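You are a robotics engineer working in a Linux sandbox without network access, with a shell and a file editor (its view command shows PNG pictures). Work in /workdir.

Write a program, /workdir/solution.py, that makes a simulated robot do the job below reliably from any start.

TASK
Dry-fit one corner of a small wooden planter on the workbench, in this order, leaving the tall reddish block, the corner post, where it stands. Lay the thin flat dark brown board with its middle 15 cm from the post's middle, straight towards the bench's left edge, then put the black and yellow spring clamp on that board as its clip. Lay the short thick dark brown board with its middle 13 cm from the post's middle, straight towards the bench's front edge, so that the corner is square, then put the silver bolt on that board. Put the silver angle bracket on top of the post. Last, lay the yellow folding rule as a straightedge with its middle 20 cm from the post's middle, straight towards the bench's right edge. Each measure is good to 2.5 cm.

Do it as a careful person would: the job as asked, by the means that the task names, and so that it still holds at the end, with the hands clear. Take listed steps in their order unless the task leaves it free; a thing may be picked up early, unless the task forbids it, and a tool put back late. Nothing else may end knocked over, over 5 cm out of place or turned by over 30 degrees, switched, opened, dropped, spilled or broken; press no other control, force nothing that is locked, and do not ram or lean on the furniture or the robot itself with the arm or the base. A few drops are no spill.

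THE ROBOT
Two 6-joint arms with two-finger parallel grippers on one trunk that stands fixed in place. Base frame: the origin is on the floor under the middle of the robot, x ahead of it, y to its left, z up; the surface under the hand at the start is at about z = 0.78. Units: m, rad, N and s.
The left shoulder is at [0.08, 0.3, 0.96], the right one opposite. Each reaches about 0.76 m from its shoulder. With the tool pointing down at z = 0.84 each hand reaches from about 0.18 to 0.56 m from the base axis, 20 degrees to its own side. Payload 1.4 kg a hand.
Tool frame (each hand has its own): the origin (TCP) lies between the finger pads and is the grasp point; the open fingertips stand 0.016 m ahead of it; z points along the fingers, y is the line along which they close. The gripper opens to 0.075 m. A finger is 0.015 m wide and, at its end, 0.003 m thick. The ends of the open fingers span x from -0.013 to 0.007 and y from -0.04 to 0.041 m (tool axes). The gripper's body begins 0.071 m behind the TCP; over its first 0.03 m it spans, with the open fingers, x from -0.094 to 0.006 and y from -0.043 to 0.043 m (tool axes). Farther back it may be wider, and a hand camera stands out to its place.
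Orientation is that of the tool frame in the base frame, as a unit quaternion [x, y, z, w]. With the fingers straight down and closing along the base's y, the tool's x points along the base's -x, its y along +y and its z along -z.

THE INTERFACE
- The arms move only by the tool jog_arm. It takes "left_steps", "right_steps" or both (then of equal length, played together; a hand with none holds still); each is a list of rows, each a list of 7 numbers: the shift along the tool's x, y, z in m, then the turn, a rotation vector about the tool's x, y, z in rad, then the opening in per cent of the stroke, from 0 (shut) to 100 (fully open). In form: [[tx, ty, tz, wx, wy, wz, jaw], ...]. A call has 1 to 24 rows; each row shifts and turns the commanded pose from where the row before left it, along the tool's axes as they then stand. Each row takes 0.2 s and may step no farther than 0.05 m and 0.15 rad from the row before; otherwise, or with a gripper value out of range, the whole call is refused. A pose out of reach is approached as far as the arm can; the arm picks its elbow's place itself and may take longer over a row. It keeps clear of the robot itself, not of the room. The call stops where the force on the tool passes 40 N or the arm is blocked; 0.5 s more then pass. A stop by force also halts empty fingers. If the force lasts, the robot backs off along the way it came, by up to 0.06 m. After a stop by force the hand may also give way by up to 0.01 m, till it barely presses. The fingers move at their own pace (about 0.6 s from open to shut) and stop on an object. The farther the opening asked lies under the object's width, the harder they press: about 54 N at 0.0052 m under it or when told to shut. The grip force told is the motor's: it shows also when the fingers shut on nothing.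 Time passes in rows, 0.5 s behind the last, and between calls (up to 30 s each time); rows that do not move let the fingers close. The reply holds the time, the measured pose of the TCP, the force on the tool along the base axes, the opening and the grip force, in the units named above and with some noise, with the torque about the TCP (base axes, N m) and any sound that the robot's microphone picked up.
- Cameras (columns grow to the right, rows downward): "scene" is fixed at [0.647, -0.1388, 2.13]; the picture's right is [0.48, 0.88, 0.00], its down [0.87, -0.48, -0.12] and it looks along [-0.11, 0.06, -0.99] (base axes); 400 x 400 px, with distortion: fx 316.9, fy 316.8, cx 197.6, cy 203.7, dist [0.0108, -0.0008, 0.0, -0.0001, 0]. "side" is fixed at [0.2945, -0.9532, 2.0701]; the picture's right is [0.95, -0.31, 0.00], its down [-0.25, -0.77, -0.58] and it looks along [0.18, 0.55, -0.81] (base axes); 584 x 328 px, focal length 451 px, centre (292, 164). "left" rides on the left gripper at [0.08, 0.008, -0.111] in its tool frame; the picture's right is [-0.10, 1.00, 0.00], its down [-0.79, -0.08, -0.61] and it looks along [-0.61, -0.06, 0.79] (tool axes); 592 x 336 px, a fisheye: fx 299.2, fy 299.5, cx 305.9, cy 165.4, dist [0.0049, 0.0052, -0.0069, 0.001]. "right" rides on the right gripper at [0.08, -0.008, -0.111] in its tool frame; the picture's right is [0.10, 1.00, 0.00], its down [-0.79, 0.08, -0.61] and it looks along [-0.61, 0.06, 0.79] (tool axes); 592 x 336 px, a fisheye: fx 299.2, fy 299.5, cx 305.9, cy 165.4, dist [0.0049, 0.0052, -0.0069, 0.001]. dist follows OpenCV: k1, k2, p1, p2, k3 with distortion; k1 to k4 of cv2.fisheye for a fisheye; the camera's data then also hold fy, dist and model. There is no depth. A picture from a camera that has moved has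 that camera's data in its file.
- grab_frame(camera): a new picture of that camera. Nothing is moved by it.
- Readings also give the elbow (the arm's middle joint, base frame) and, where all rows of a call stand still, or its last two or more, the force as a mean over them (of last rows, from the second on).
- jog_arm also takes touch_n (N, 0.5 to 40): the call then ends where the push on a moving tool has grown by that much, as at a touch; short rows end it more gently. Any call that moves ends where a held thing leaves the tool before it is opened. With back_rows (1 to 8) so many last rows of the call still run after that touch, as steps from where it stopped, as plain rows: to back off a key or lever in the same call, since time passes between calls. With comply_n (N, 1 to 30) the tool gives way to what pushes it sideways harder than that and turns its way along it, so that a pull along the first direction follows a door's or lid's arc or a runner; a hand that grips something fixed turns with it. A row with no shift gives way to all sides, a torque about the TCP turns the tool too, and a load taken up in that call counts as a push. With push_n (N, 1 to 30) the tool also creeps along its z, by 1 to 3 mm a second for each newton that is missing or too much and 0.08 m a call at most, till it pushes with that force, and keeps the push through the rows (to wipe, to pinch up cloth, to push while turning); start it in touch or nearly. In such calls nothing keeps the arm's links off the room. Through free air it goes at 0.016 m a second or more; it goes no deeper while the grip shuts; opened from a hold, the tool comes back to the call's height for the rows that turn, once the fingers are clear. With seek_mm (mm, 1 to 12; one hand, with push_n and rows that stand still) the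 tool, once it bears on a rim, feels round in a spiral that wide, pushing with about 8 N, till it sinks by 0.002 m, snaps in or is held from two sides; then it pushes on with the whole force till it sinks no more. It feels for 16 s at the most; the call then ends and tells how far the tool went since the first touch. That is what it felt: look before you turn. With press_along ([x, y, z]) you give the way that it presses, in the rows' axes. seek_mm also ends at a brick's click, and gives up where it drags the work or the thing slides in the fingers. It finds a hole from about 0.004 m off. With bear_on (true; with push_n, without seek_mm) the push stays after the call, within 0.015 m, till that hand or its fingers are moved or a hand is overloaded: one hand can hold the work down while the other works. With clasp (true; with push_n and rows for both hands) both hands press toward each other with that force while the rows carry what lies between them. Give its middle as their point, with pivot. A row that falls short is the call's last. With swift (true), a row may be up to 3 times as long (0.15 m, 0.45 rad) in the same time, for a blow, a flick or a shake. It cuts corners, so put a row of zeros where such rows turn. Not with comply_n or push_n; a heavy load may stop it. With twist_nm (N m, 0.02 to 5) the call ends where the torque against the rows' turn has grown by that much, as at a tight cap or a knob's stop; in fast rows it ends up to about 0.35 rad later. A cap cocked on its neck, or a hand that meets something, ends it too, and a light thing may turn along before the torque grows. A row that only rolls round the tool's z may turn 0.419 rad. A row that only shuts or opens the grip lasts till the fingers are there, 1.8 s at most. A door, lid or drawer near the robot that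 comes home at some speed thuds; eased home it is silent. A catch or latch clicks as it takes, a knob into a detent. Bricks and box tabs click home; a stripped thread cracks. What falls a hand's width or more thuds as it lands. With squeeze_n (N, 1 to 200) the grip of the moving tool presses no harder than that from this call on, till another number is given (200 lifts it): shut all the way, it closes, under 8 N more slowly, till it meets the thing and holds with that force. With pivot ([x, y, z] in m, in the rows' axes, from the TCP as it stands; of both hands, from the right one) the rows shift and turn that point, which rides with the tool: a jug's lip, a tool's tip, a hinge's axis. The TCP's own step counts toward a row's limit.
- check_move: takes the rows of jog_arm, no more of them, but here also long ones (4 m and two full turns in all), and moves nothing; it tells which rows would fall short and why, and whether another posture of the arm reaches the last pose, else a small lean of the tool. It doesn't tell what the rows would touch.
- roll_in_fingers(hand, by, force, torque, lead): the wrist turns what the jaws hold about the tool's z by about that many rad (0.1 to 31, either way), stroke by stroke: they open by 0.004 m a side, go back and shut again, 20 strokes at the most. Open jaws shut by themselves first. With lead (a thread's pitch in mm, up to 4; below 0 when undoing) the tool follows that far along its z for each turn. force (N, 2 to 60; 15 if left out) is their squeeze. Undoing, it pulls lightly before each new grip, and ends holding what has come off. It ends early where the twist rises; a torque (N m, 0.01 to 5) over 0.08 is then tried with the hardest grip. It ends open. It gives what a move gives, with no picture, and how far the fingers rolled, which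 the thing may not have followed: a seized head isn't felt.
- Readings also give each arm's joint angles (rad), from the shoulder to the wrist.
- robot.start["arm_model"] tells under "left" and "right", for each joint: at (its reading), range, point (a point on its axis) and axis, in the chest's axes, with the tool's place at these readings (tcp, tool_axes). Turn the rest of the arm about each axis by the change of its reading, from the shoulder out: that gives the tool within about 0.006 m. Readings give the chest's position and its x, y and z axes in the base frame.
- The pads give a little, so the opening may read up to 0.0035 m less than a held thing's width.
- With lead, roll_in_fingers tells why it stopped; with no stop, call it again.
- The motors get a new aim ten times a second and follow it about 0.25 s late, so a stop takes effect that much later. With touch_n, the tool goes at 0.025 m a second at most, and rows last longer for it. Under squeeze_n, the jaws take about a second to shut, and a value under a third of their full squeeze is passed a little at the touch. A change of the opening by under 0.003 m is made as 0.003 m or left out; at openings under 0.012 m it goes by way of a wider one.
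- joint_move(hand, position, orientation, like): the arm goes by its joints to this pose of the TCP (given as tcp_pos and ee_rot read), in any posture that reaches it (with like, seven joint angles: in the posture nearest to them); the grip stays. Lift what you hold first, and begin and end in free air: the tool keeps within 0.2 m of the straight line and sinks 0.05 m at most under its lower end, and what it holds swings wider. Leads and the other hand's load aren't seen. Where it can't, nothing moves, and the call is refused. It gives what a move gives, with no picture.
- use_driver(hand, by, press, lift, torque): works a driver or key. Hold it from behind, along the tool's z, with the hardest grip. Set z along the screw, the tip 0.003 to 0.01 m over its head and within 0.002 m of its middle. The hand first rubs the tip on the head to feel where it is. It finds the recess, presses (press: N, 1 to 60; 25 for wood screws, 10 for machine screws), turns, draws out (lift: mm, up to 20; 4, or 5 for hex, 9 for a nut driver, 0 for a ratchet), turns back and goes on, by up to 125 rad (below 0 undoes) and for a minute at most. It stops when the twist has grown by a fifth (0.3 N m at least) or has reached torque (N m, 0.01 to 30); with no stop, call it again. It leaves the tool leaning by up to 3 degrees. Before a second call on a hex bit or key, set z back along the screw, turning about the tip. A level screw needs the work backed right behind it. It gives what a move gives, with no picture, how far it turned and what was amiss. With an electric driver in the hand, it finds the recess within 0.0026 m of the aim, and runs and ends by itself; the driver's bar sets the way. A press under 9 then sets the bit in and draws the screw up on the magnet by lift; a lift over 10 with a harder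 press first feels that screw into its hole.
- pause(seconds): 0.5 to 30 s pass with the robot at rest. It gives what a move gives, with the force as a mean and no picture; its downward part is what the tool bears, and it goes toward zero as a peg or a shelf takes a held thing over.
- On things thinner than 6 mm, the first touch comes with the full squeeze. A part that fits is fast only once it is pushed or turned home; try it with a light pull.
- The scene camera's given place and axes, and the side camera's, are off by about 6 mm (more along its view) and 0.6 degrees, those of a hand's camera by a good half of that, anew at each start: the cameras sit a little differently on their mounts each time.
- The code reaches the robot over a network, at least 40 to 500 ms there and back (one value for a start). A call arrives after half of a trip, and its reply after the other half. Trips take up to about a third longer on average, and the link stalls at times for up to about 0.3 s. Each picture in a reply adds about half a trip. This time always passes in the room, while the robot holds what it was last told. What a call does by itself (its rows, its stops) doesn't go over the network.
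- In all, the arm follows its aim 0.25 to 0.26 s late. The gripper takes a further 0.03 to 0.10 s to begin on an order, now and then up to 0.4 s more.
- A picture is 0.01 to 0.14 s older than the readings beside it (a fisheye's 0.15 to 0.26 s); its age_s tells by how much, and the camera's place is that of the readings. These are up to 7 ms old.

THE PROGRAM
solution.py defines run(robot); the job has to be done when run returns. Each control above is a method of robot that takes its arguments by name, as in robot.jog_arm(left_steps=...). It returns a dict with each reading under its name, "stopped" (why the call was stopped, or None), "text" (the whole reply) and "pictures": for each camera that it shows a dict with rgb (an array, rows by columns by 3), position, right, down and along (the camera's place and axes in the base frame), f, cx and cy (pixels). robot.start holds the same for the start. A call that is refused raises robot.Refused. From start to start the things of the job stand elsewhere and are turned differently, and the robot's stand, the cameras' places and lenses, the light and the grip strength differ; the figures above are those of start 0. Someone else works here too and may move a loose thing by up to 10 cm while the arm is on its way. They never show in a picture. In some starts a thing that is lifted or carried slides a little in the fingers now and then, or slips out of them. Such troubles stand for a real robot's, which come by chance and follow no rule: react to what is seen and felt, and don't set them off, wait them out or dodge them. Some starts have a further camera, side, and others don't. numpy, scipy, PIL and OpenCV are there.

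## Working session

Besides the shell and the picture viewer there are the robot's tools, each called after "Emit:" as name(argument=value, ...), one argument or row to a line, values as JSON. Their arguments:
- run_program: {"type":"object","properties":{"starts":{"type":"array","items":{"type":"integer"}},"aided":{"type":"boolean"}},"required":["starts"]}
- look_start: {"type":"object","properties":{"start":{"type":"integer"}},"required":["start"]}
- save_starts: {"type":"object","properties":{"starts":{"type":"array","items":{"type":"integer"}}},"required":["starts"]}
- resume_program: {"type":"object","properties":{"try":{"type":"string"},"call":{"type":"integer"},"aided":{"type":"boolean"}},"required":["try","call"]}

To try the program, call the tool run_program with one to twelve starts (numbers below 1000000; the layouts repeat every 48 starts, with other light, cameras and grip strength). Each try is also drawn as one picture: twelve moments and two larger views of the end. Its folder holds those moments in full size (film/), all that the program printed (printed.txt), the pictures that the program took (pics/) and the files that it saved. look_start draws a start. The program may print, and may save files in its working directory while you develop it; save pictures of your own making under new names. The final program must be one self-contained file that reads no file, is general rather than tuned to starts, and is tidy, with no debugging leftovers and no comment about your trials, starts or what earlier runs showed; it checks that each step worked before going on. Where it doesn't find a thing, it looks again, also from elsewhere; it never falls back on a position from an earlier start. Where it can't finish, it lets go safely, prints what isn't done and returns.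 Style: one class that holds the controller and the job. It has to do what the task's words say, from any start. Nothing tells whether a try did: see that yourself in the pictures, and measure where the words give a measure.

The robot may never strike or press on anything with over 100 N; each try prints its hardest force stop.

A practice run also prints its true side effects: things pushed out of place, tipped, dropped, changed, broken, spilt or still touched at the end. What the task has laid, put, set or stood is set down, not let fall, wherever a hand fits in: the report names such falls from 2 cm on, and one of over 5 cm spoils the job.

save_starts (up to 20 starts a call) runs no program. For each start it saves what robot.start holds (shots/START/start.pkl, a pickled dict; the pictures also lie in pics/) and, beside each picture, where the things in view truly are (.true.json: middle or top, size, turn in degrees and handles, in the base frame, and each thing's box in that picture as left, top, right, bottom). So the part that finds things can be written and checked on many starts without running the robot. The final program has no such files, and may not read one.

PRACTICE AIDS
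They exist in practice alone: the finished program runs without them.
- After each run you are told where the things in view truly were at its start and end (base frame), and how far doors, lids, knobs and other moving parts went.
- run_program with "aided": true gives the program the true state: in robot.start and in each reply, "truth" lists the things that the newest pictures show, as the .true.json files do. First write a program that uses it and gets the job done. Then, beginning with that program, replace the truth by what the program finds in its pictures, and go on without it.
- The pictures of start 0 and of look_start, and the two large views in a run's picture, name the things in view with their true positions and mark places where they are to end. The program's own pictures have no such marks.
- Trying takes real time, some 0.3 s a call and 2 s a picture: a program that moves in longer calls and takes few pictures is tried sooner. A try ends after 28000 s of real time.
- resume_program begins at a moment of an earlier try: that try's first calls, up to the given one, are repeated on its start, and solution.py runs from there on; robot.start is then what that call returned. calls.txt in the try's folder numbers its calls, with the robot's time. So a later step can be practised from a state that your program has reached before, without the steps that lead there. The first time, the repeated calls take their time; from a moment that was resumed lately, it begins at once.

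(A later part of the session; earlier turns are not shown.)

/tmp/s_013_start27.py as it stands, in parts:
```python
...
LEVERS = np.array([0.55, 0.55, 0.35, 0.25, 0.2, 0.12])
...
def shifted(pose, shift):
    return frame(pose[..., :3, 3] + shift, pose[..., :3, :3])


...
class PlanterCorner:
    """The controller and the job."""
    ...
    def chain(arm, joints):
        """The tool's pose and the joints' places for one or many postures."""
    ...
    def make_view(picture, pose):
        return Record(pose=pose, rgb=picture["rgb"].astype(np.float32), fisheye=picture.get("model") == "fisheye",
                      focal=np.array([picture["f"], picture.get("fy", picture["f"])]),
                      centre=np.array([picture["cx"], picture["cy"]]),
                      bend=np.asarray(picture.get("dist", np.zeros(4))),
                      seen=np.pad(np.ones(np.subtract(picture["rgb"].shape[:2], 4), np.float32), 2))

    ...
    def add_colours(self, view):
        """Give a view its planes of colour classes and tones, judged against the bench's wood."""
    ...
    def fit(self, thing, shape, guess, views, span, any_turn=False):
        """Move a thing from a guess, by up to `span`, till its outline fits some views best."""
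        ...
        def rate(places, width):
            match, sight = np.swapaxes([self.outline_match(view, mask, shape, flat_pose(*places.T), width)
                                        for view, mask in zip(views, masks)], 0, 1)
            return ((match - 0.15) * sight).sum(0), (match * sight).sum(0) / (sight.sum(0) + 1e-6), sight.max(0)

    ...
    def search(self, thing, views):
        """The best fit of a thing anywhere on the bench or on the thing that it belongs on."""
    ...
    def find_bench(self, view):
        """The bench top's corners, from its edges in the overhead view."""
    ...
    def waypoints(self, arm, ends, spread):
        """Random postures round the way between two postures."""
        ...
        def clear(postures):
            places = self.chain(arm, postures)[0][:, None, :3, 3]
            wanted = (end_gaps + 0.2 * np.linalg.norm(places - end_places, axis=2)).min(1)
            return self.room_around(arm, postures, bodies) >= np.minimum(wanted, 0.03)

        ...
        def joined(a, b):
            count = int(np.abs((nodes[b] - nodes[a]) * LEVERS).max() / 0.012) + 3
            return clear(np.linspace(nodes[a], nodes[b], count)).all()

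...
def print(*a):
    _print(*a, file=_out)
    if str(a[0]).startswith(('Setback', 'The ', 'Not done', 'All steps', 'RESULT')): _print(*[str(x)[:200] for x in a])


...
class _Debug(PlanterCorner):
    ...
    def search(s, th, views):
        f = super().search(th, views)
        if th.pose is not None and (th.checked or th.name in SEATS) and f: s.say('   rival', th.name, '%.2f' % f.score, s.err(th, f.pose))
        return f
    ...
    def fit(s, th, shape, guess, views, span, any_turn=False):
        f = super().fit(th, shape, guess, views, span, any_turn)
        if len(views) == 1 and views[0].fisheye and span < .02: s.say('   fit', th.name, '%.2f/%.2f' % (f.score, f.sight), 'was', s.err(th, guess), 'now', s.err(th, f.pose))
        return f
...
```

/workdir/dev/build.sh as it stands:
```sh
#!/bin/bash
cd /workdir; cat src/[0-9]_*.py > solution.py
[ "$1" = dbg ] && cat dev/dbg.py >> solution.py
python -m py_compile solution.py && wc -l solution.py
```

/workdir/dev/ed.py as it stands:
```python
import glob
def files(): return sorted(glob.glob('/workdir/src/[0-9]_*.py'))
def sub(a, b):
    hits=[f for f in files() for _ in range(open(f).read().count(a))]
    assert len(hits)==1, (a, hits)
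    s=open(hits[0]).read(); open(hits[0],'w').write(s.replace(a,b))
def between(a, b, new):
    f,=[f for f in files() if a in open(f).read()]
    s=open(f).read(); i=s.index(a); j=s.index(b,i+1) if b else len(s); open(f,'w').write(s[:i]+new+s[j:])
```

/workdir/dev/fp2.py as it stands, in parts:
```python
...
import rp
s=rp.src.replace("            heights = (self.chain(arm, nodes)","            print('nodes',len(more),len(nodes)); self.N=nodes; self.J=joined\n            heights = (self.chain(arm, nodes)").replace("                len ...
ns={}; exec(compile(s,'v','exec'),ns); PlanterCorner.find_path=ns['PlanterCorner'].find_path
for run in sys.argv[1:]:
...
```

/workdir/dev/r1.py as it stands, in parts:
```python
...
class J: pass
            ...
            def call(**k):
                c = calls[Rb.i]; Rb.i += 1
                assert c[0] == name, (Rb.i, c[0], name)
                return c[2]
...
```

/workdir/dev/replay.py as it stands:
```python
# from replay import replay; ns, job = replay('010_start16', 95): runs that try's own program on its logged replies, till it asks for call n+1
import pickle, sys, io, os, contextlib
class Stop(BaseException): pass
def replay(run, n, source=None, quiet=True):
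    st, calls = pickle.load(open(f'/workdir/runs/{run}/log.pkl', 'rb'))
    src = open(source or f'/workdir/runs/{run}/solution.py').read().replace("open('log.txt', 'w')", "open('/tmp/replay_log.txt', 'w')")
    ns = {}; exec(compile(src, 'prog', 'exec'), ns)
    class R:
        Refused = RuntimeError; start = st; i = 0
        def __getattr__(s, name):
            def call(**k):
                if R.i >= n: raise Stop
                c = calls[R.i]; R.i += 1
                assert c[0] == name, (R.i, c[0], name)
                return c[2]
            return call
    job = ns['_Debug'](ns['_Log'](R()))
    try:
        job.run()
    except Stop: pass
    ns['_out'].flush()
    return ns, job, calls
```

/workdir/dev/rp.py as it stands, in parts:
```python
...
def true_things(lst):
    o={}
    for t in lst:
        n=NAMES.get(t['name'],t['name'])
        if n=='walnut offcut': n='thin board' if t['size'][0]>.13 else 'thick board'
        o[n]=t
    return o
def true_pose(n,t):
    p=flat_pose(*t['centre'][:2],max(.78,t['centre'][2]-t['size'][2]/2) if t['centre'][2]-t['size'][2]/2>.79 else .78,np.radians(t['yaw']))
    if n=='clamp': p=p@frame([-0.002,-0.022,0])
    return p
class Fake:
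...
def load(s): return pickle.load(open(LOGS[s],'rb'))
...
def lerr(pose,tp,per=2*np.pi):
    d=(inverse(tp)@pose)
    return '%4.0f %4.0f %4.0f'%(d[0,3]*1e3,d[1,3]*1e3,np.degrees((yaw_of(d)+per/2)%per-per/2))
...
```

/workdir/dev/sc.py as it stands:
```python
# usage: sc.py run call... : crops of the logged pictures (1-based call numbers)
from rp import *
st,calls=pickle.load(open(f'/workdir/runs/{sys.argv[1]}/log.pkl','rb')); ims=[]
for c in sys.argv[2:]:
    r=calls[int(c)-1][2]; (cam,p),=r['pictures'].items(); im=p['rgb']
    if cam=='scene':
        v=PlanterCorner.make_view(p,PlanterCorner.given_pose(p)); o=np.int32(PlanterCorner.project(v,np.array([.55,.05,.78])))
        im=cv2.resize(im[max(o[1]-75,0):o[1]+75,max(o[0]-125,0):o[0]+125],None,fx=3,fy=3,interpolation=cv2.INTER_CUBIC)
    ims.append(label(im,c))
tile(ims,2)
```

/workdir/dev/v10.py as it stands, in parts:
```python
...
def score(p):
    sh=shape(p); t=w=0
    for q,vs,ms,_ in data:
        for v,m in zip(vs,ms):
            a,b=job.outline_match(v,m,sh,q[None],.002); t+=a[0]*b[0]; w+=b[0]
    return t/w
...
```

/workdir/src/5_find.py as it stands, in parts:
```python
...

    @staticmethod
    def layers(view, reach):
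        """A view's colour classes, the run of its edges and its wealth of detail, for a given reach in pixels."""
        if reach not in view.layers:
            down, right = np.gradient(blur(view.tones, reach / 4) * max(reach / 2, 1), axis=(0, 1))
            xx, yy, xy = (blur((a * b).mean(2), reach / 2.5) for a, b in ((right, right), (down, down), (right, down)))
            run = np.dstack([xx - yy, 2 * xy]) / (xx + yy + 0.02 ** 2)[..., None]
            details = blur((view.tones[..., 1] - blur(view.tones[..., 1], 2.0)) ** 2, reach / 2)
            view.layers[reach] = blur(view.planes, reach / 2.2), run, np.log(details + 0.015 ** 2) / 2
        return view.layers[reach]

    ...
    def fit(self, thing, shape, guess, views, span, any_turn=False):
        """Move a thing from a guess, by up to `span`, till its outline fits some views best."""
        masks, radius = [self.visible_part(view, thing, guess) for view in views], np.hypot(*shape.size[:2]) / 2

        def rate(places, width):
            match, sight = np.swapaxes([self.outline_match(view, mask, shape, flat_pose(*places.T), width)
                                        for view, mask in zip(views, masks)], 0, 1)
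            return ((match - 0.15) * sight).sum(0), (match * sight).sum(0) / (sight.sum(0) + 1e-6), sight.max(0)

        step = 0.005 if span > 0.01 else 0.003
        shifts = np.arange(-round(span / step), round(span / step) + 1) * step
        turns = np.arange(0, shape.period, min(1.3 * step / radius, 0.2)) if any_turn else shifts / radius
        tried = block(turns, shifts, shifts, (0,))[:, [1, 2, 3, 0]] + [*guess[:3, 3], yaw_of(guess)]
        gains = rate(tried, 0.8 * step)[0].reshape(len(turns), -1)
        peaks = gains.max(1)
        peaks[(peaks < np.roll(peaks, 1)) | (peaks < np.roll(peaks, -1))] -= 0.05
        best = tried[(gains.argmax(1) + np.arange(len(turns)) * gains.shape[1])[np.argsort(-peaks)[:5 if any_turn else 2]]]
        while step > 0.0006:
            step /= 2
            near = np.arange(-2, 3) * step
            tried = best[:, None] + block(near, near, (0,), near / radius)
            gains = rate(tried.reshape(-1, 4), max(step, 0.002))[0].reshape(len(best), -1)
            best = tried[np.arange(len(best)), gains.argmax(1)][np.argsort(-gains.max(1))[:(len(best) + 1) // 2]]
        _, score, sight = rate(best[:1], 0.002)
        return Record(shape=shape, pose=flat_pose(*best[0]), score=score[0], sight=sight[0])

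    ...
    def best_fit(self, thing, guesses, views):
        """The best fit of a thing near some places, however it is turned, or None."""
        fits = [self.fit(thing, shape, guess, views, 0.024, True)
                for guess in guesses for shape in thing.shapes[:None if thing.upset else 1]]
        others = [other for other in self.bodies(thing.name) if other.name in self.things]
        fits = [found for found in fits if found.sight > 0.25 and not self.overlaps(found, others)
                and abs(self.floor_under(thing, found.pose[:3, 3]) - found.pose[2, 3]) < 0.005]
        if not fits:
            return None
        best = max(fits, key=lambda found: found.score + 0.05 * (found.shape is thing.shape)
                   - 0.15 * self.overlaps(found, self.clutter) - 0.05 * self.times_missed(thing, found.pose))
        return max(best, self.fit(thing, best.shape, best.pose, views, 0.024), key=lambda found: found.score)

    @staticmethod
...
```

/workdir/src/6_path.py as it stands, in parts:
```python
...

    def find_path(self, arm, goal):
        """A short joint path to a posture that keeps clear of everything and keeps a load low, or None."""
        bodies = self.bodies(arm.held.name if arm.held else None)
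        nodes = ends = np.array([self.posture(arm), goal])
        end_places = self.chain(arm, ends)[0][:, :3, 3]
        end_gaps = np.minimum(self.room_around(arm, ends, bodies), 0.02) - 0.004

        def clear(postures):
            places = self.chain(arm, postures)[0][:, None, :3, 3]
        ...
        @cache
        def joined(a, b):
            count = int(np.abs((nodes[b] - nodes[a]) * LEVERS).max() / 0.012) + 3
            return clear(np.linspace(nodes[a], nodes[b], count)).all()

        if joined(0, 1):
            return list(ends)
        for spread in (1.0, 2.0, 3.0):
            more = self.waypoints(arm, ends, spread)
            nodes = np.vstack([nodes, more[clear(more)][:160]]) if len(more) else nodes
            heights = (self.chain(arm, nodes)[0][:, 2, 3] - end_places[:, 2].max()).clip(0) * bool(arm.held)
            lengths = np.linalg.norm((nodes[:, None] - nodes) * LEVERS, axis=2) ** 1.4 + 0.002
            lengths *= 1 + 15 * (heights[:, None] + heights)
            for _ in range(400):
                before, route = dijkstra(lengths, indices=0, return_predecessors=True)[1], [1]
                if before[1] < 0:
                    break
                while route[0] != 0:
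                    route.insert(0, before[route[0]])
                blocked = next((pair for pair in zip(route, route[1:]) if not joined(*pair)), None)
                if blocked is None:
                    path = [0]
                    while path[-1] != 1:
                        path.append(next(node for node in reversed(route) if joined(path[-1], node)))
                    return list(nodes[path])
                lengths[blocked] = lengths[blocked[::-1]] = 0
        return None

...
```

```bash
cd /workdir; PYTHONPATH=dev python - <<'E'
from ed import *
sub('''            more = self.waypoints(arm, ends, spread)
            nodes = np.vstack([nodes, more[clear(more)][:160]]) if len(more) else nodes
            heights = (self.chain(arm, nodes)[0][:, 2, 3] - end_places[:, 2].max()).clip(0) * bool(arm.held)
            lengths = np.linalg.norm((nodes[:, None] - nodes) * LEVERS, axis=2) ** 1.4 + 0.002
            lengths *= 1 + 15 * (heights[:, None] + heights)
''','''            more = np.vstack([ends, self.waypoints(arm, ends, spread)])
            nodes = self.thinned(nodes, more[clear(more)], 160)
            heights = (self.chain(arm, nodes)[0][:, 2, 3] - end_places[:, 2].max()).clip(0) * bool(arm.held)
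            lengths = np.linalg.norm((nodes[:, None] - nodes) * LEVERS, axis=2) + 0.002
            neighbours = lengths <= np.sort(lengths)[:, :16].max(1)
            neighbours[:2] = True
            lengths = lengths ** 1.4 * (1 + 15 * (heights[:, None] + heights)) * (neighbours | neighbours.T)
''')
sub('''                blocked = next((pair for pair in zip(route, route[1:]) if not joined(*pair)), None)
                if blocked is None:
''','''                blocked = [pair for pair in zip(route, route[1:]) if not joined(*pair)]
                if not blocked:
''')
sub('''                lengths[blocked] = lengths[blocked[::-1]] = 0
''','''                for a, b in blocked:
                    lengths[a, b] = lengths[b, a] = 0
''')
sub('''    def find_path(self''','''    @staticmethod
    def thinned(nodes, more, count):
        """Some postures, followed by those of some more that best fill the gaps between them."""
        gaps = np.linalg.norm((more[:, None] - nodes) * LEVERS, axis=2).min(1)
        for _ in range(min(count, len(more))):
            nodes = np.vstack([nodes, more[gaps.argmax()]])
            gaps = np.minimum(gaps, np.linalg.norm((more - nodes[-1]) * LEVERS, axis=1))
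        return nodes

    def find_path(self''')
sub('''score=score[0], sight=sight[0])''','''score=score[0], sight=sight[0], gain=gain[0])''')
sub('''        _, score, sight = rate(best[:1], 0.002)''','''        gain, score, sight = rate(best[:1], 0.002)''')
sub('''        return max(best, self.fit(thing, best.shape, best.pose, views, 0.024), key=lambda found: found.score)
''','''        for _ in range(2):
            best = max(best, self.fit(thing, best.shape, best.pose, views, 0.024), key=lambda found: found.gain)
        return best
''')
E
cd dev; OMP_NUM_THREADS=1 python fp.py 013_start31 013_start27 | grep -E '^(None|\[\[0.5.*s$)'
```

```text
[[0.541, -0.206, 0.847], [0.419, -0.179, 0.849], [0.372, -0.069, 0.843], [0.409, -0.031, 0.836]] 0.2s
[[0.541, -0.206, 0.847], [0.454, -0.183, 0.87], [0.404, -0.133, 0.875], [0.384, -0.099, 0.848], [0.409, -0.031, 0.836]] 0.2s
[[0.541, -0.206, 0.847], [0.447, -0.169, 0.867], [0.406, -0.142, 0.852], [0.387, -0.097, 0.85], [0.409, -0.031, 0.836]] 0.2s
[[0.557, -0.213, 0.851], [0.476, -0.262, 0.9], [0.419, -0.195, 0.899], [0.406, -0.148, 0.899], [0.416, -0.136, 0.841]] 0.3s
[[0.557, -0.213, 0.851], [0.472, -0.237, 0.924], [0.421, -0.212, 0.899], [0.41, -0.179, 0.888], [0.416, -0.136, 0.841]] 0.2s
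[[0.557, -0.213, 0.851], [0.459, -0.227, 0.879], [0.421, -0.213, 0.905], [0.412, -0.185, 0.893], [0.403, -0.144, 0.863], [0.416, -0.136, 0.841]] 0.2s
```

```bash
cd /workdir/dev; cat > e1.py <<'E'
# measure the planks in logged scene pictures: e1.py run call...
from rp import *
st,calls=pickle.load(open(f'/workdir/runs/{sys.argv[1]}/log.pkl','rb')); job=PlanterCorner(Fake(st)); rng=np.random.default_rng(0)
for c in map(int,sys.argv[2:]):
    r=calls[c-1][2]; T=true_things(r['truth']); v=job.make_view(r['pictures']['scene'],job.overhead); v.rgb=(v.rgb+calls[c-2][2]['pictures']['scene']['rgb'])/2
    job.find_bench(v); job.add_colours(v)
    for n,th in job.things.items(): th.pose=true_pose(n,T[n]); th.shape=th.shapes[0]
    f=job.fit(job.things['post'],job.things['post'].shape,job.things['post'].pose,[v],.03); d=(f.pose-job.things['post'].pose)[:3,3]
    for th in job.things.values(): th.pose=shifted(th.pose,d)
    line=''
    for n in ('thin board','thick board','rule'):
        th=job.things[n]; p=th.pose
        for k in range(2):
            th.pose=shifted(p,[*rng.uniform(-.012,.012,2),0]); f=job.search(th,[v]); line+='| %s %s %.2f '%(n[:5],lerr(f.pose,p,np.pi),f.score)
        th.pose=p
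    print(c,line)
E
OMP_NUM_THREADS=1 python e1.py 013_start31 227 248 269 290
```

```text
227 | thin     5    4    1 0.52 | thin     5    4    1 0.52 | thick   -6   -0   -0 0.66 | thick   -6   -0    0 0.66 | rule   -2   -1   -0 0.67 | rule   -2   -1   -0 0.67 
248 | thin     4    4    1 0.53 | thin     4    3    2 0.53 | thick   -5   -0    0 0.67 | thick   -6   -0   -0 0.67 | rule   -6   -0   -0 0.66 | rule   -6   -0   -0 0.66 
269 | thin     5    3    1 0.54 | thin     5    3    1 0.53 | thick   -4    1    1 0.66 | thick   -4    1    0 0.66 | rule    0   -0   -1 0.66 | rule    0   -0   -1 0.66 
290 | thin     6    3    1 0.53 | thin     6    3    1 0.53 | thick   -4    1    0 0.66 | thick   -4    0    0 0.66 | rule   -1   -1   -1 0.65 | rule   -1   -1   -1 0.65 
```

```bash
cd /workdir; dev/build.sh dbg
```

```text
1683 solution.py
```

Emit:
run_program(
  starts=[4,5,22,23,25,33,35,30],
  aided=true,
)

```text
start 4: the program ran to its end; ended at 472 s after 215 calls; force stops 0; side effects: none; picture: runs/014_start4/film.png
truly, at the start (base frame, m): walnut offcut middle [0.394, 0.315, 0.79], turned -90.0 degrees; workbench top top [0.71, 0.16, 0.78], turned -90.0 degrees; spring clamp middle [0.544, 0.236, 0.792], turned 137.0 degrees; walnut offcut middle [0.402, -0.02, 0.8], turned 0.0 degrees; bolt middle [0.636, -0.267, 0.789], turned -5.0 degrees; angle bracket middle [0.565, -0.076, 0.81], turned 34.0 degrees; cherry block middle [0.598, 0.048, 0.845], turned -90.0 degrees; folding rule middle [0.549, -0.336, 0.797], turned -90.0 degrees; left bench drawer middle [0.575, 0.422, 0.645], slid to 0.0 (shut 0.0, open 0.36); wood screw middle [0.706, 0.44, 0.809], turned -48.0 degrees; right bench drawer middle [0.575, -0.103, 0.645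], slid to 0.0 (shut 0.0, open 0.36); peg holder middle [0.7, 0.508, 0.826], turned -85.0 degrees; wood screw middle [0.694, 0.576, 0.809], turned -85.0 degrees; pencil middle [0.801, -0.38, 0.784], turned -90.0 degrees
truly, at the end (base frame, m): walnut offcut middle [0.595, 0.201, 0.79], turned -90.0 degrees; workbench top top [0.71, 0.16, 0.78], turned -90.0 degrees; spring clamp middle [0.594, 0.19, 0.812], turned -179.0 degrees; walnut offcut middle [0.467, 0.051, 0.8], turned 1.0 degrees; bolt middle [0.472, 0.053, 0.829], turned 9.0 degrees; angle bracket middle [0.61, 0.056, 0.94], turned 35.0 degrees; cherry block middle [0.598, 0.048, 0.845], turned -90.0 degrees; folding rule middle [0.599, -0.151, 0.797], turned 91.0 degrees
truly, parts that move: left bench drawer slides from 0 (shut) to 360 (open) mm: 0 at the start, 0 to 0 on the way, 0 at the end; right bench drawer slides from 0 (shut) to 360 (open) mm: 0 at the start, 0 to 0 on the way, 0 at the end; clamp pad slides from -18 (shut) to 120 (open) mm: -0 at the start, -0 to -0 on the way, -0 at the end; clamp screw turns from 0 (shut) to 360 (open) degrees: -0 at the start, -0 to -0 on the way, -0 at the end
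All steps are done and measured.
RESULT post 0 | thin  -3,3,0d,h20 clamp -1,-11,z22 thick -1,3,1d,h40 bolt 5,2,z29 brack 12,8,z95 rule 1,1,1d,h34

start 5: the program ran to its end; ended at 394 s after 172 calls; force stops 0; side effects: none; picture: runs/014_start5/film.png
truly, at the start (base frame, m): walnut offcut middle [0.365, 0.0, 0.79], turned -90.0 degrees; workbench top top [0.66, 0.06, 0.78], turned -90.0 degrees; spring clamp middle [0.445, 0.191, 0.792], turned -154.0 degrees; walnut offcut middle [0.499, -0.108, 0.8], turned 0.0 degrees; bolt middle [0.613, -0.407, 0.789], turned 19.0 degrees; angle bracket middle [0.603, -0.115, 0.81], turned -94.0 degrees; cherry block middle [0.575, -0.013, 0.845], turned -90.0 degrees; folding rule middle [0.351, -0.353, 0.797], turned -90.0 degrees; left bench drawer middle [0.525, 0.322, 0.645], slid to 0.0 (shut 0.0, open 0.36); right bench drawer middle [0.525, -0.203, 0.645], slid to 0.0 (shut 0.0, open 0.36); wood screw middle [0.694, 0.302, 0.809], turned -48.0 degrees; peg holder middle [0.688, 0.37, 0.826], turned -85.0 degrees; wood screw middle [0.682, 0.438, 0.809], turned -85.0 degrees; pencil middle [0.751, -0.48, 0.784], turned -90.0 degrees; wood screw middle [0.717, 0.586, 0.809], turned -47.0 degrees
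truly, at the end (base frame, m): walnut offcut middle [0.574, 0.137, 0.79], turned -90.0 degrees; workbench top top [0.66, 0.06, 0.78], turned -90.0 degrees; spring clamp middle [0.573, 0.122, 0.812], turned -177.0 degrees; walnut offcut middle [0.445, -0.014, 0.8], turned 1.0 degrees; bolt middle [0.447, -0.012, 0.829], turned 0.0 degrees; angle bracket middle [0.571, -0.013, 0.94], turned -150.0 degrees; cherry block middle [0.575, -0.013, 0.845], turned -90.0 degrees; folding rule middle [0.577, -0.211, 0.797], turned 91.0 degrees
truly, parts that move: left bench drawer slides from 0 (shut) to 360 (open) mm: 0 at the start, 0 to 0 on the way, 0 at the end; right bench drawer slides from 0 (shut) to 360 (open) mm: 0 at the start, 0 to 0 on the way, 0 at the end; clamp screw turns from 0 (shut) to 360 (open) degrees: -0 at the start, -0 to -0 on the way, -0 at the end; clamp pad slides from -18 (shut) to 120 (open) mm: -0 at the start, -0 to -0 on the way, -0 at the end
All steps are done and measured.
RESULT post 0 | thin  -1,0,0d,h20 clamp -1,-15,z22 thick 0,-1,1d,h40 bolt 2,2,z29 brack -4,0,z95 rule 2,2,1d,h34

start 22: the program ran to its end; ended at 403 s after 188 calls; force stops 0; side effects: none; picture: runs/014_start22/film.png
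truly, at the start (base frame, m): walnut offcut middle [0.402, 0.16, 0.79], turned -90.0 degrees; workbench top top [0.61, 0.11, 0.78], turned -90.0 degrees; spring clamp middle [0.545, 0.196, 0.792], turned -3.0 degrees; walnut offcut middle [0.302, -0.09, 0.8], turned 0.0 degrees; bolt middle [0.553, -0.212, 0.789], turned -81.0 degrees; angle bracket middle [0.471, -0.143, 0.81], turned 170.0 degrees; cherry block middle [0.533, 0.055, 0.845], turned -90.0 degrees; folding rule middle [0.268, -0.407, 0.797], turned -90.0 degrees; wood screw middle [0.606, 0.322, 0.809], turned -48.0 degrees; peg holder middle [0.6, 0.39, 0.826], turned -85.0 degrees; pencil middle [0.701, -0.43, 0.784], turned -90.0 degrees; wood screw middle [0.629, 0.606, 0.809], turned -47.0 degrees; clamp holder middle [0.7, 0.595, 0.825], turned -84.0 degrees
truly, at the end (base frame, m): walnut offcut middle [0.527, 0.206, 0.79], turned -89.0 degrees; workbench top top [0.61, 0.11, 0.78], turned -90.0 degrees; spring clamp middle [0.527, 0.215, 0.812], turned 2.0 degrees; walnut offcut middle [0.4, 0.052, 0.8], turned 2.0 degrees; bolt middle [0.403, 0.051, 0.829], turned 1.0 degrees; angle bracket middle [0.533, 0.046, 0.94], turned -122.0 degrees; cherry block middle [0.533, 0.055, 0.845], turned -90.0 degrees; folding rule middle [0.538, -0.144, 0.797], turned 91.0 degrees
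truly, parts that move: left bench drawer slides from 0 (shut) to 360 (open) mm: 0 at the start, 0 to 0 on the way, 0 at the end; right bench drawer slides from 0 (shut) to 360 (open) mm: 0 at the start, 0 to 0 on the way, 0 at the end; clamp pad slides from -18 (shut) to 120 (open) mm: -0 at the start, -0 to -0 on the way, -0 at the end; clamp screw turns from 0 (shut) to 360 (open) degrees: -0 at the start, -0 to -0 on the way, -0 at the end
All steps are done and measured.
RESULT post 0 | thin  -6,1,1d,h20 clamp 0,9,z22 thick -3,-3,2d,h40 bolt 3,-1,z29 brack 0,-9,z95 rule 5,1,1d,h34

start 23: the program ran to its end; ended at 411 s after 205 calls; force stops 0; side effects: none; picture: runs/014_start23/film.png
truly, at the start (base frame, m): walnut offcut middle [0.334, 0.074, 0.79], turned -90.0 degrees; workbench top top [0.66, 0.16, 0.78], turned -90.0 degrees; spring clamp middle [0.515, 0.129, 0.792], turned 3.0 degrees; walnut offcut middle [0.448, -0.148, 0.8], turned 0.0 degrees; bolt middle [0.565, -0.292, 0.789], turned 10.0 degrees; angle bracket middle [0.55, -0.155, 0.81], turned 137.0 degrees; cherry block middle [0.538, 0.001, 0.845], turned -90.0 degrees; folding rule middle [0.449, -0.346, 0.797], turned -90.0 degrees; peg holder middle [0.65, 0.401, 0.826], turned -85.0 degrees; wood screw middle [0.644, 0.469, 0.809], turned -85.0 degrees; right bench drawer middle [0.525, -0.103, 0.645], slid to 0.0 (shut 0.0, open 0.36); pencil middle [0.751, -0.38, 0.784], turned -90.0 degrees; wood screw middle [0.679, 0.617, 0.809], turned -47.0 degrees
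truly, at the end (base frame, m): walnut offcut middle [0.541, 0.151, 0.79], turned -91.0 degrees; workbench top top [0.66, 0.16, 0.78], turned -90.0 degrees; spring clamp middle [0.539, 0.159, 0.812], turned 0.0 degrees; walnut offcut middle [0.409, 0.005, 0.8], turned 179.0 degrees; bolt middle [0.413, 0.007, 0.829], turned -2.0 degrees; angle bracket middle [0.54, 0.001, 0.94], turned -141.0 degrees; cherry block middle [0.538, 0.001, 0.845], turned -90.0 degrees; folding rule middle [0.534, -0.197, 0.797], turned 90.0 degrees
truly, parts that move: right bench drawer slides from 0 (shut) to 360 (open) mm: 0 at the start, 0 to 0 on the way, 0 at the end; left bench drawer slides from 0 (shut) to 360 (open) mm: 0 at the start, 0 to 0 on the way, 0 at the end; clamp screw turns from 0 (shut) to 360 (open) degrees: -0 at the start, -0 to -0 on the way, -0 at the end; clamp pad slides from -18 (shut) to 120 (open) mm: -0 at the start, -0 to -0 on the way, -0 at the end
All steps are done and measured.
RESULT post 0 | thin  3,0,-1d,h20 clamp -2,8,z22 thick 1,4,-1d,h40 bolt 4,2,z29 brack 2,0,z95 rule -4,2,0d,h34

start 25: the program did not end by itself; ended at 74 s after 30 calls; force stops 0; side effects: none; picture: runs/014_start25/film.png
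truly, at the start (base frame, m): walnut offcut middle [0.404, 0.089, 0.79], turned -90.0 degrees; workbench top top [0.66, 0.11, 0.78], turned -90.0 degrees; spring clamp middle [0.448, 0.36, 0.792], turned -85.0 degrees; walnut offcut middle [0.453, -0.087, 0.8], turned 0.0 degrees; bolt middle [0.668, -0.186, 0.789], turned -128.0 degrees; angle bracket middle [0.573, -0.066, 0.81], turned -89.0 degrees; cherry block middle [0.619, 0.125, 0.845], turned -90.0 degrees; folding rule middle [0.412, -0.284, 0.797], turned -90.0 degrees; left bench drawer middle [0.525, 0.372, 0.645], slid to 0.0 (shut 0.0, open 0.36); wood screw middle [0.656, 0.394, 0.809], turned -48.0 degrees; right bench drawer middle [0.525, -0.153, 0.645], slid to 0.0 (shut 0.0, open 0.36); peg holder middle [0.65, 0.462, 0.826], turned -85.0 degrees; wood screw middle [0.644, 0.53, 0.809], turned -85.0 degrees; pencil middle [0.751, -0.43, 0.784], turned -90.0 degrees
truly, at the end (base frame, m): walnut offcut middle [0.404, 0.089, 0.79], turned -90.0 degrees; workbench top top [0.66, 0.11, 0.78], turned -90.0 degrees; spring clamp middle [0.448, 0.36, 0.792], turned -85.0 degrees; walnut offcut middle [0.453, -0.087, 0.8], turned 0.0 degrees; bolt middle [0.668, -0.186, 0.789], turned -128.0 degrees; angle bracket middle [0.573, -0.066, 0.81], turned -89.0 degrees; cherry block middle [0.619, 0.125, 0.845], turned -90.0 degrees; folding rule middle [0.412, -0.284, 0.797], turned -90.0 degrees; pencil middle [0.751, -0.43, 0.784], turned -90.0 degrees; large c-clamp middle [0.914, -0.266, 0.793], turned 0.0 degrees
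truly, parts that move: left bench drawer slides from 0 (shut) to 360 (open) mm: 0 at the start, 0 to 0 on the way, 0 at the end; right bench drawer slides from 0 (shut) to 360 (open) mm: 0 at the start, 0 to 0 on the way, 0 at the end

start 33: the program ran to its end; ended at 486 s after 225 calls; force stops 0; side effects: none; picture: runs/014_start33/film.png
truly, at the start (base frame, m): walnut offcut middle [0.483, 0.091, 0.79], turned -90.0 degrees; workbench top top [0.71, 0.11, 0.78], turned -90.0 degrees; spring clamp middle [0.565, 0.367, 0.792], turned -19.0 degrees; walnut offcut middle [0.415, -0.078, 0.8], turned 0.0 degrees; bolt middle [0.655, -0.344, 0.789], turned 5.0 degrees; angle bracket middle [0.57, -0.023, 0.81], turned 85.0 degrees; cherry block middle [0.677, 0.104, 0.845], turned -90.0 degrees; folding rule middle [0.585, -0.34, 0.797], turned -90.0 degrees; left bench drawer middle [0.575, 0.372, 0.645], slid to 0.0 (shut 0.0, open 0.36); wood screw middle [0.706, 0.383, 0.809], turned -48.0 degrees; right bench drawer middle [0.575, -0.153, 0.645], slid to 0.0 (shut 0.0, open 0.36); peg holder middle [0.7, 0.451, 0.826], turned -85.0 degrees; wood screw middle [0.694, 0.519, 0.809], turned -85.0 degrees; pencil middle [0.801, -0.43, 0.784], turned -90.0 degrees
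truly, at the end (base frame, m): walnut offcut middle [0.679, 0.255, 0.79], turned -91.0 degrees; workbench top top [0.71, 0.11, 0.78], turned -90.0 degrees; spring clamp middle [0.681, 0.265, 0.812], turned 1.0 degrees; walnut offcut middle [0.547, 0.106, 0.8], turned 0.0 degrees; bolt middle [0.548, 0.109, 0.829], turned 19.0 degrees; angle bracket middle [0.683, 0.109, 0.94], turned 70.0 degrees; cherry block middle [0.677, 0.104, 0.845], turned -90.0 degrees; folding rule middle [0.674, -0.093, 0.797], turned 90.0 degrees
truly, parts that move: left bench drawer slides from 0 (shut) to 360 (open) mm: 0 at the start, 0 to 0 on the way, 0 at the end; right bench drawer slides from 0 (shut) to 360 (open) mm: 0 at the start, 0 to 0 on the way, 0 at the end; clamp pad slides from -18 (shut) to 120 (open) mm: -0 at the start, -0 to -0 on the way, -0 at the end; clamp screw turns from 0 (shut) to 360 (open) degrees: -0 at the start, -0 to -0 on the way, -0 at the end; light switch turns from -25 (shut) to 25 (open) degrees: 25 at the start, 25 to 25 on the way, 25 at the end
All steps are done and measured.
RESULT post 0 | thin  2,1,-1d,h20 clamp 2,10,z22 thick 0,2,0d,h40 bolt 1,3,z29 brack 6,5,z95 rule -3,3,0d,h34

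start 35: the program ran to its end; ended at 515 s after 249 calls; force stops 0; side effects: none; picture: runs/014_start35/film.png
truly, at the start (base frame, m): walnut offcut middle [0.402, 0.084, 0.79], turned -90.0 degrees; workbench top top [0.66, 0.11, 0.78], turned -90.0 degrees; spring clamp middle [0.575, 0.213, 0.792], turned 16.0 degrees; walnut offcut middle [0.428, -0.094, 0.8], turned 0.0 degrees; bolt middle [0.528, -0.336, 0.789], turned -86.0 degrees; angle bracket middle [0.551, -0.132, 0.81], turned -52.0 degrees; cherry block middle [0.63, 0.01, 0.845], turned -90.0 degrees; folding rule middle [0.328, -0.353, 0.797], turned -90.0 degrees; wood screw middle [0.656, 0.303, 0.809], turned -48.0 degrees; peg holder middle [0.65, 0.371, 0.826], turned -85.0 degrees; left bench drawer middle [0.525, 0.372, 0.645], slid to 0.0 (shut 0.0, open 0.36); wood screw middle [0.644, 0.439, 0.809], turned -85.0 degrees; right bench drawer middle [0.525, -0.153, 0.645], slid to 0.0 (shut 0.0, open 0.36); pencil middle [0.751, -0.43, 0.784], turned -90.0 degrees; wood screw middle [0.679, 0.587, 0.809], turned -47.0 degrees
truly, at the end (base frame, m): walnut offcut middle [0.628, 0.16, 0.79], turned -91.0 degrees; workbench top top [0.66, 0.11, 0.78], turned -90.0 degrees; spring clamp middle [0.628, 0.172, 0.812], turned 0.0 degrees; walnut offcut middle [0.498, 0.009, 0.8], turned -179.0 degrees; bolt middle [0.508, 0.01, 0.829], turned -1.0 degrees; angle bracket middle [0.635, 0.007, 0.94], turned -59.0 degrees; cherry block middle [0.63, 0.01, 0.845], turned -90.0 degrees; folding rule middle [0.633, -0.19, 0.797], turned 91.0 degrees
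truly, parts that move: left bench drawer slides from 0 (shut) to 360 (open) mm: 0 at the start, 0 to 0 on the way, 0 at the end; right bench drawer slides from 0 (shut) to 360 (open) mm: 0 at the start, 0 to 0 on the way, 0 at the end; clamp pad slides from -18 (shut) to 120 (open) mm: -0 at the start, -0 to -0 on the way, -0 at the end; clamp screw turns from 0 (shut) to 360 (open) degrees: -0 at the start, -0 to -0 on the way, -0 at the end
All steps are done and measured.
RESULT post 0 | thin  -2,0,-1d,h20 clamp 0,12,z22 thick -2,-1,1d,h40 bolt 10,1,z29 brack 5,-3,z95 rule 3,0,1d,h34

start 30: the program ran to its end; ended at 710 s after 342 calls; force stops 0; side effects: none; picture: runs/014_start30/film.png
truly, at the start (base frame, m): walnut offcut middle [0.341, 0.12, 0.79], turned -90.0 degrees; workbench top top [0.61, 0.11, 0.78], turned -90.0 degrees; spring clamp middle [0.492, 0.228, 0.792], turned -96.0 degrees; walnut offcut middle [0.377, -0.209, 0.8], turned 0.0 degrees; bolt middle [0.533, -0.356, 0.789], turned -94.0 degrees; angle bracket middle [0.515, -0.168, 0.81], turned 8.0 degrees; cherry block middle [0.494, -0.08, 0.845], turned -90.0 degrees; folding rule middle [0.319, -0.385, 0.797], turned -90.0 degrees; wood screw middle [0.606, 0.267, 0.809], turned -48.0 degrees; peg holder middle [0.6, 0.335, 0.826], turned -85.0 degrees; wood screw middle [0.594, 0.403, 0.809], turned -85.0 degrees; pencil middle [0.701, -0.43, 0.784], turned -90.0 degrees; wood screw middle [0.629, 0.551, 0.809], turned -47.0 degrees; clamp holder middle [0.7, 0.54, 0.825], turned -84.0 degrees; wood screw middle [0.717, 0.554, 0.809], turned -84.0 degrees
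truly, at the end (base frame, m): walnut offcut middle [0.496, 0.076, 0.79], turned -89.0 degrees; workbench top top [0.61, 0.11, 0.78], turned -90.0 degrees; spring clamp middle [0.499, 0.08, 0.812], turned 2.0 degrees; walnut offcut middle [0.364, -0.081, 0.8], turned 1.0 degrees; bolt middle [0.364, -0.083, 0.829], turned -1.0 degrees; angle bracket middle [0.492, -0.085, 0.94], turned -60.0 degrees; cherry block middle [0.494, -0.08, 0.845], turned -90.0 degrees; folding rule middle [0.494, -0.282, 0.797], turned 91.0 degrees
truly, parts that move: left bench drawer slides from 0 (shut) to 360 (open) mm: 0 at the start, 0 to 0 on the way, 0 at the end; right bench drawer slides from 0 (shut) to 360 (open) mm: 0 at the start, 0 to 0 on the way, 0 at the end; clamp pad slides from -18 (shut) to 120 (open) mm: -0 at the start, -0 to -0 on the way, -0 at the end; clamp screw turns from 0 (shut) to 360 (open) degrees: -0 at the start, -0 to -0 on the way, -0 at the end
Setback: the fingers didn't get hold of the bolt
Setback: the fingers didn't get hold of the bolt
Setback: the fingers didn't get hold of the bolt
Setback: the fingers didn't get hold of the bolt
Setback: the fingers didn't get hold of the bolt
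The bolt isn't where it seemed to be.
The bolt isn't where it seemed to be.
Setback: the fingers didn't get hold of the bolt
All steps are done and measured.
RESULT post 0 | thin  2,6,1d,h20 clamp 3,4,z22 thick 0,-1,1d,h40 bolt 0,-2,z29 brack -2,-5,z95 rule 0,-2,1d,h34
```

```bash
cd /workdir; ls -la runs/014_start25; cat runs/014_start25/printed.txt; tail -5 runs/014_start25/calls.txt | cut -c1-200; cat runs/014_start25/log.txt | cut -c1-200; echo; grep -v -E 'track|rival' runs/014_start30/log.txt | grep -i -A12 -m3 'PICK bolt' | cut -c1-170
```

```text
total 1452
drwxr-xr-x  4 agent agent    4096 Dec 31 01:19 .
drwxr-xr-x 48 agent agent    4096 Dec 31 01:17 ..
-rw-r--r--  1 agent agent     542 Jan  1  1970 calls.txt
drwxr-xr-x  2 agent agent    4096 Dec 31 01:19 film
-rw-r--r--  1 agent agent 1367712 Jan  1  1970 film.png
-rw-r--r--  1 agent agent       0 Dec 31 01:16 log.txt
drwxr-xr-x  2 agent agent    4096 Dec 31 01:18 pics
-rw-r--r--  1 agent agent       0 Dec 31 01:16 printed.txt
-rw-r--r--  1 agent agent   96323 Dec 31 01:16 solution.py
26 68.3 s pause
27 68.5 s grab_frame
28 72.6 s jog_arm
29 73.8 s pause
30 74.0 s grab_frame

[120 275s] PICK bolt left w10 open44 tilt18 slant0 cost3.0 at [0.414 0.316 0.798] entry [0.    0.    0.035]
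[123 282s]    look left reg [ 3.3 -4.4  0.5] h137
[123 282s]    fit bolt 0.35/1.00 was (-130 680 4d) now (-129 691 4d)
[123 282s]    reconciled (-129 690 4d) tool [ 0.  -0.2 -0. ]
[124 284s]       glide [ 2.  -0.6  1.5] F [ 4. -0. -0.] w43.9
[125 287s]       feel  [-2.2  1.  -2.3] F [-1. -0.  3.] w43.9
[126 288s]       feel  [ 4.  -0.8  3.9] F [ 5.  1. -2.] w43.9
[127 289s]       feel  [2.  0.2 0.4] F [ 2. -0.  1.] w43.9
[128 291s]       fingers 0 -> 0.0 N 44.2 F [ 1. -0. -0.]
Setback: the fingers didn't get hold of the bolt
[130 294s]       fingers 44 -> 44.1 N 0.1 F [-0. -0. -1.]
[131 296s]       glide [2.9 0.  1.8] F [ 1.  1. -3.] w44.1
[134 299s] survey thin *(4 -6 1d) post*(11 -6 0d) thick*(-2 -1 -1d) rule*(-2 2 -1d) clamp*(2 -2 -1d) brack*(-3 0 -1d) bolt(-129 690 4d)
--
[143 318s] PICK bolt left w10 open44 tilt18 slant0 cost3.0 at [0.414 0.3   0.798] entry [0.    0.    0.035]
[146 327s]    look left reg [ 1.4 -2.3  0.4] h133
[146 327s]    fit bolt 0.25/1.00 was (-130 670 -176d) now (-129 671 -176d)
[146 327s]    reconciled (-129 671 -176d) tool [-0. -0. -0.]
[147 329s]       glide [2.3 0.6 0.3] F [-4. -1.  0.] w44.1
[148 331s]       feel  [ 1.4 -0.8 -0.2] F [-2.  1.  3.] w44.1
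[149 332s]       fingers 0 -> 0.0 N 40.6 F [0. 0. 2.]
Setback: the fingers didn't get hold of the bolt
[151 335s]       fingers 44 -> 43.5 N 0.1 F [0. 0. 2.]
[152 337s]       glide [2.  0.3 1.8] F [-4.  0. -2.] w43.5
[155 341s] survey thin *(4 -6 1d) post*(11 -6 0d) thick*(-2 -1 -1d) rule*(-2 2 -1d) clamp*(2 -2 -1d) brack*(-3 0 -1d) bolt(-129 671 -176d)
[158 346s]    look left reg [ 1.7 -0.  -0.8] h186
[158 346s]    inspect bolt 1 0.41/0.79 (-106 658 3d)
--
[158 346s] PICK bolt left w10 open44 tilt-6 slant0 cost3.7 at [0.438 0.299 0.798] entry [0.    0.    0.035]
[161 353s]    look left reg [ 0.3 -0.6 -1.3] h168
[161 353s]    fit bolt 0.26/1.00 was (-106 658 3d) now (-102 663 3d)
[161 353s]    reconciled (-102 662 3d) tool [-0.1 -0.2 -0. ]
[162 355s]       glide [1.4 1.3 1. ] F [-4. -0.  0.] w43.5
[163 357s]       feel  [-0.9 -0.7 -2. ] F [-0. -1.  2.] w43.5
[164 358s]       fingers 0 -> 0.0 N 43.8 F [1. 0. 1.]
Setback: the fingers didn't get hold of the bolt
[166 362s]       fingers 44 -> 44.3 N 0.2 F [-0.  1.  0.]
[167 363s]       glide [2.7 1.8 2.1] F [ 4.  1. -2.] w44.3
[170 367s] survey thin *(4 -6 1d) post*(11 -6 0d) thick*(-2 -1 -1d) rule*(-2 2 -1d) clamp*(2 -2 -1d) brack*(-3 0 -1d) bolt(-102 662 3d)
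[173 372s]    look left reg [ 0.9 -1.3 -0. ] h188
[173 372s]    inspect bolt 1 0.32/1.00 (-105 670 6d)
```

```bash
cd /workdir/dev; cat /sys/fs/cgroup/memory.events /sys/fs/cgroup/memory.peak /sys/fs/cgroup/memory.max 2>&1 | tr '\n' ' '; dmesg 2>/dev/null | tail -5; free -m; ls -la --time-style=full-iso ../runs/014_start*/log.pkl | cut -c25-; cat > m1.py <<'E'
from replay import *
import resource,time
for n in (3,29,31):
    pass
t0=time.time(); ns,job,calls=replay(sys.argv[1],int(sys.argv[2]),*sys.argv[3:]); print(resource.getrusage(0).ru_maxrss/1e3,'MB',time.time()-t0)
E
OMP_NUM_THREADS=1 python m1.py 014_start23 32; python sc.py 014_start30 3 123 146 158; grep -E 'bolt' ../runs/014_start30/log.txt | grep -v -E 'survey|sweep|PICK|reconc|Setb' | cut -c1-120 | head -50
```

```text
cat: /sys/fs/cgroup/memory.events: No such file or directory cat: /sys/fs/cgroup/memory.peak: No such file or directory cat: /sys/fs/cgroup/memory.max: No such file or directory                total        used        free      shared  buff/cache   available
Mem:            3984         337        3470          13         399        3647
Swap:              0           0           0
 27580294 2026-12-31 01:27:52.932553157 +0000 ../runs/014_start22/log.pkl
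 28571457 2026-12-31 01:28:26.920554399 +0000 ../runs/014_start23/log.pkl
 52518662 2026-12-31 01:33:32.836565580 +0000 ../runs/014_start30/log.pkl
 30800789 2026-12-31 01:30:04.252557957 +0000 ../runs/014_start33/log.pkl
 33666884 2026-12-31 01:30:54.336559787 +0000 ../runs/014_start35/log.pkl
 31374167 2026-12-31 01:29:57.684557717 +0000 ../runs/014_start4/log.pkl
 24736630 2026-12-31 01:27:59.092553382 +0000 ../runs/014_start5/log.pkl
644.208 MB 46.96931481361389
[3 10s]    adopt bolt 0.32/0.62 
[23 60s]    rival bolt 0.23 (-106 692 8d)
[23 60s]    adopt bolt 0.23/1.00 (-106 692 8d)
[29 100s]    inspect bolt 1 0.43/1.00 (-130 680 4d)
[29 100s]    adopt bolt 0.43/1.00 (-130 680 4d)
[123 282s]    fit bolt 0.35/1.00 was (-130 680 4d) now (-129 691 4d)
[137 305s]    inspect bolt 1 0.39/0.82 (-106 676 5d)
[140 311s]    inspect bolt 2 0.33/1.00 (-130 679 4d)
[143 318s]    inspect bolt 3 0.32/1.00 (-130 670 -176d)
[143 318s]    adopt bolt 0.32/1.00 (-130 670 -176d)
[146 327s]    fit bolt 0.25/1.00 was (-130 670 -176d) now (-129 671 -176d)
[158 346s]    inspect bolt 1 0.41/0.79 (-106 658 3d)
[158 346s]    adopt bolt 0.41/0.79 (-106 658 3d)
[161 353s]    fit bolt 0.26/1.00 was (-106 658 3d) now (-102 663 3d)
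[173 372s]    inspect bolt 1 0.32/1.00 (-105 670 6d)
[176 378s]    inspect bolt 2 0.27/1.00 (-104 670 -179d)
[179 386s]    inspect bolt 3 0.35/1.00 (-129 668 -176d)
[179 386s]    adopt bolt 0.35/1.00 (-129 668 -176d)
[182 390s]    fit bolt 0.29/1.00 was (-129 668 -176d) now (-129 676 -176d)
[194 409s]    inspect bolt 1 0.43/0.81 (-106 664 4d)
[194 409s]    adopt bolt 0.43/0.81 (-106 664 4d)
[197 414s]    fit bolt 0.32/1.00 was (-106 664 4d) now (-109 663 6d)
[209 434s]    inspect bolt 1 0.32/1.00 (-105 661 -178d)
[212 440s]    inspect bolt 2 0.27/1.00 (-104 670 -178d)
[215 447s]    inspect bolt 3 0.28/1.00 (-104 664 2d)
The bolt isn't where it seemed to be.
[218 452s]    adopt bolt 0.32/1.00 (-147 165 13d)
[228 476s]    rival bolt 0.30 (47 397 63d)
[228 476s]    adopt bolt 0.30/0.57 (47 397 63d)
The bolt isn't where it seemed to be.
[231 490s]    adopt bolt 0.32/1.00 (-145 165 13d)
[247 524s]    rival bolt 0.24 (-6 60 -174d)
[247 524s]    adopt bolt 0.24/1.00 (-6 60 -174d)
[250 537s]    inspect bolt 1 0.36/0.91 (9 91 3d)
[253 542s]    inspect bolt 2 0.30/1.00 (8 47 -178d)
[256 549s]    inspect bolt 3 0.33/1.00 (30 20 -173d)
[256 549s]    adopt bolt 0.33/1.00 (30 20 -173d)
[259 555s]    fit bolt 0.27/1.00 was (30 20 -173d) now (26 16 -177d)
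[271 576s]    inspect bolt 1 0.51/1.00 (0 -2 2d)
[271 576s]    adopt bolt 0.51/1.00 (0 -2 2d)
[274 582s]    fit bolt 0.43/1.00 was (0 -2 2d) now (-0 -0 0d)
[280 592s] PUT bolt [ 0.375 -0.087  0.82 ] yaw0 exit [0.    0.    0.035]
[292 613s]    inspect bolt 1 0.51/0.93 (2 -0 1d)
[292 613s]    adopt bolt 0.51/0.93 (2 -0 1d)
[295 618s]    track bolt change 0.244 score 0.54/1.00
[295 618s]    rival bolt 0.56 (0 -1 3d)
RESULT post 0 | thin  2,6,1d,h20 clamp 3,4,z22 thick 0,-1,1d,h40 bolt 0,-2,z29 brack -2,-5,z95 rule 0,-2,1d,h34
```

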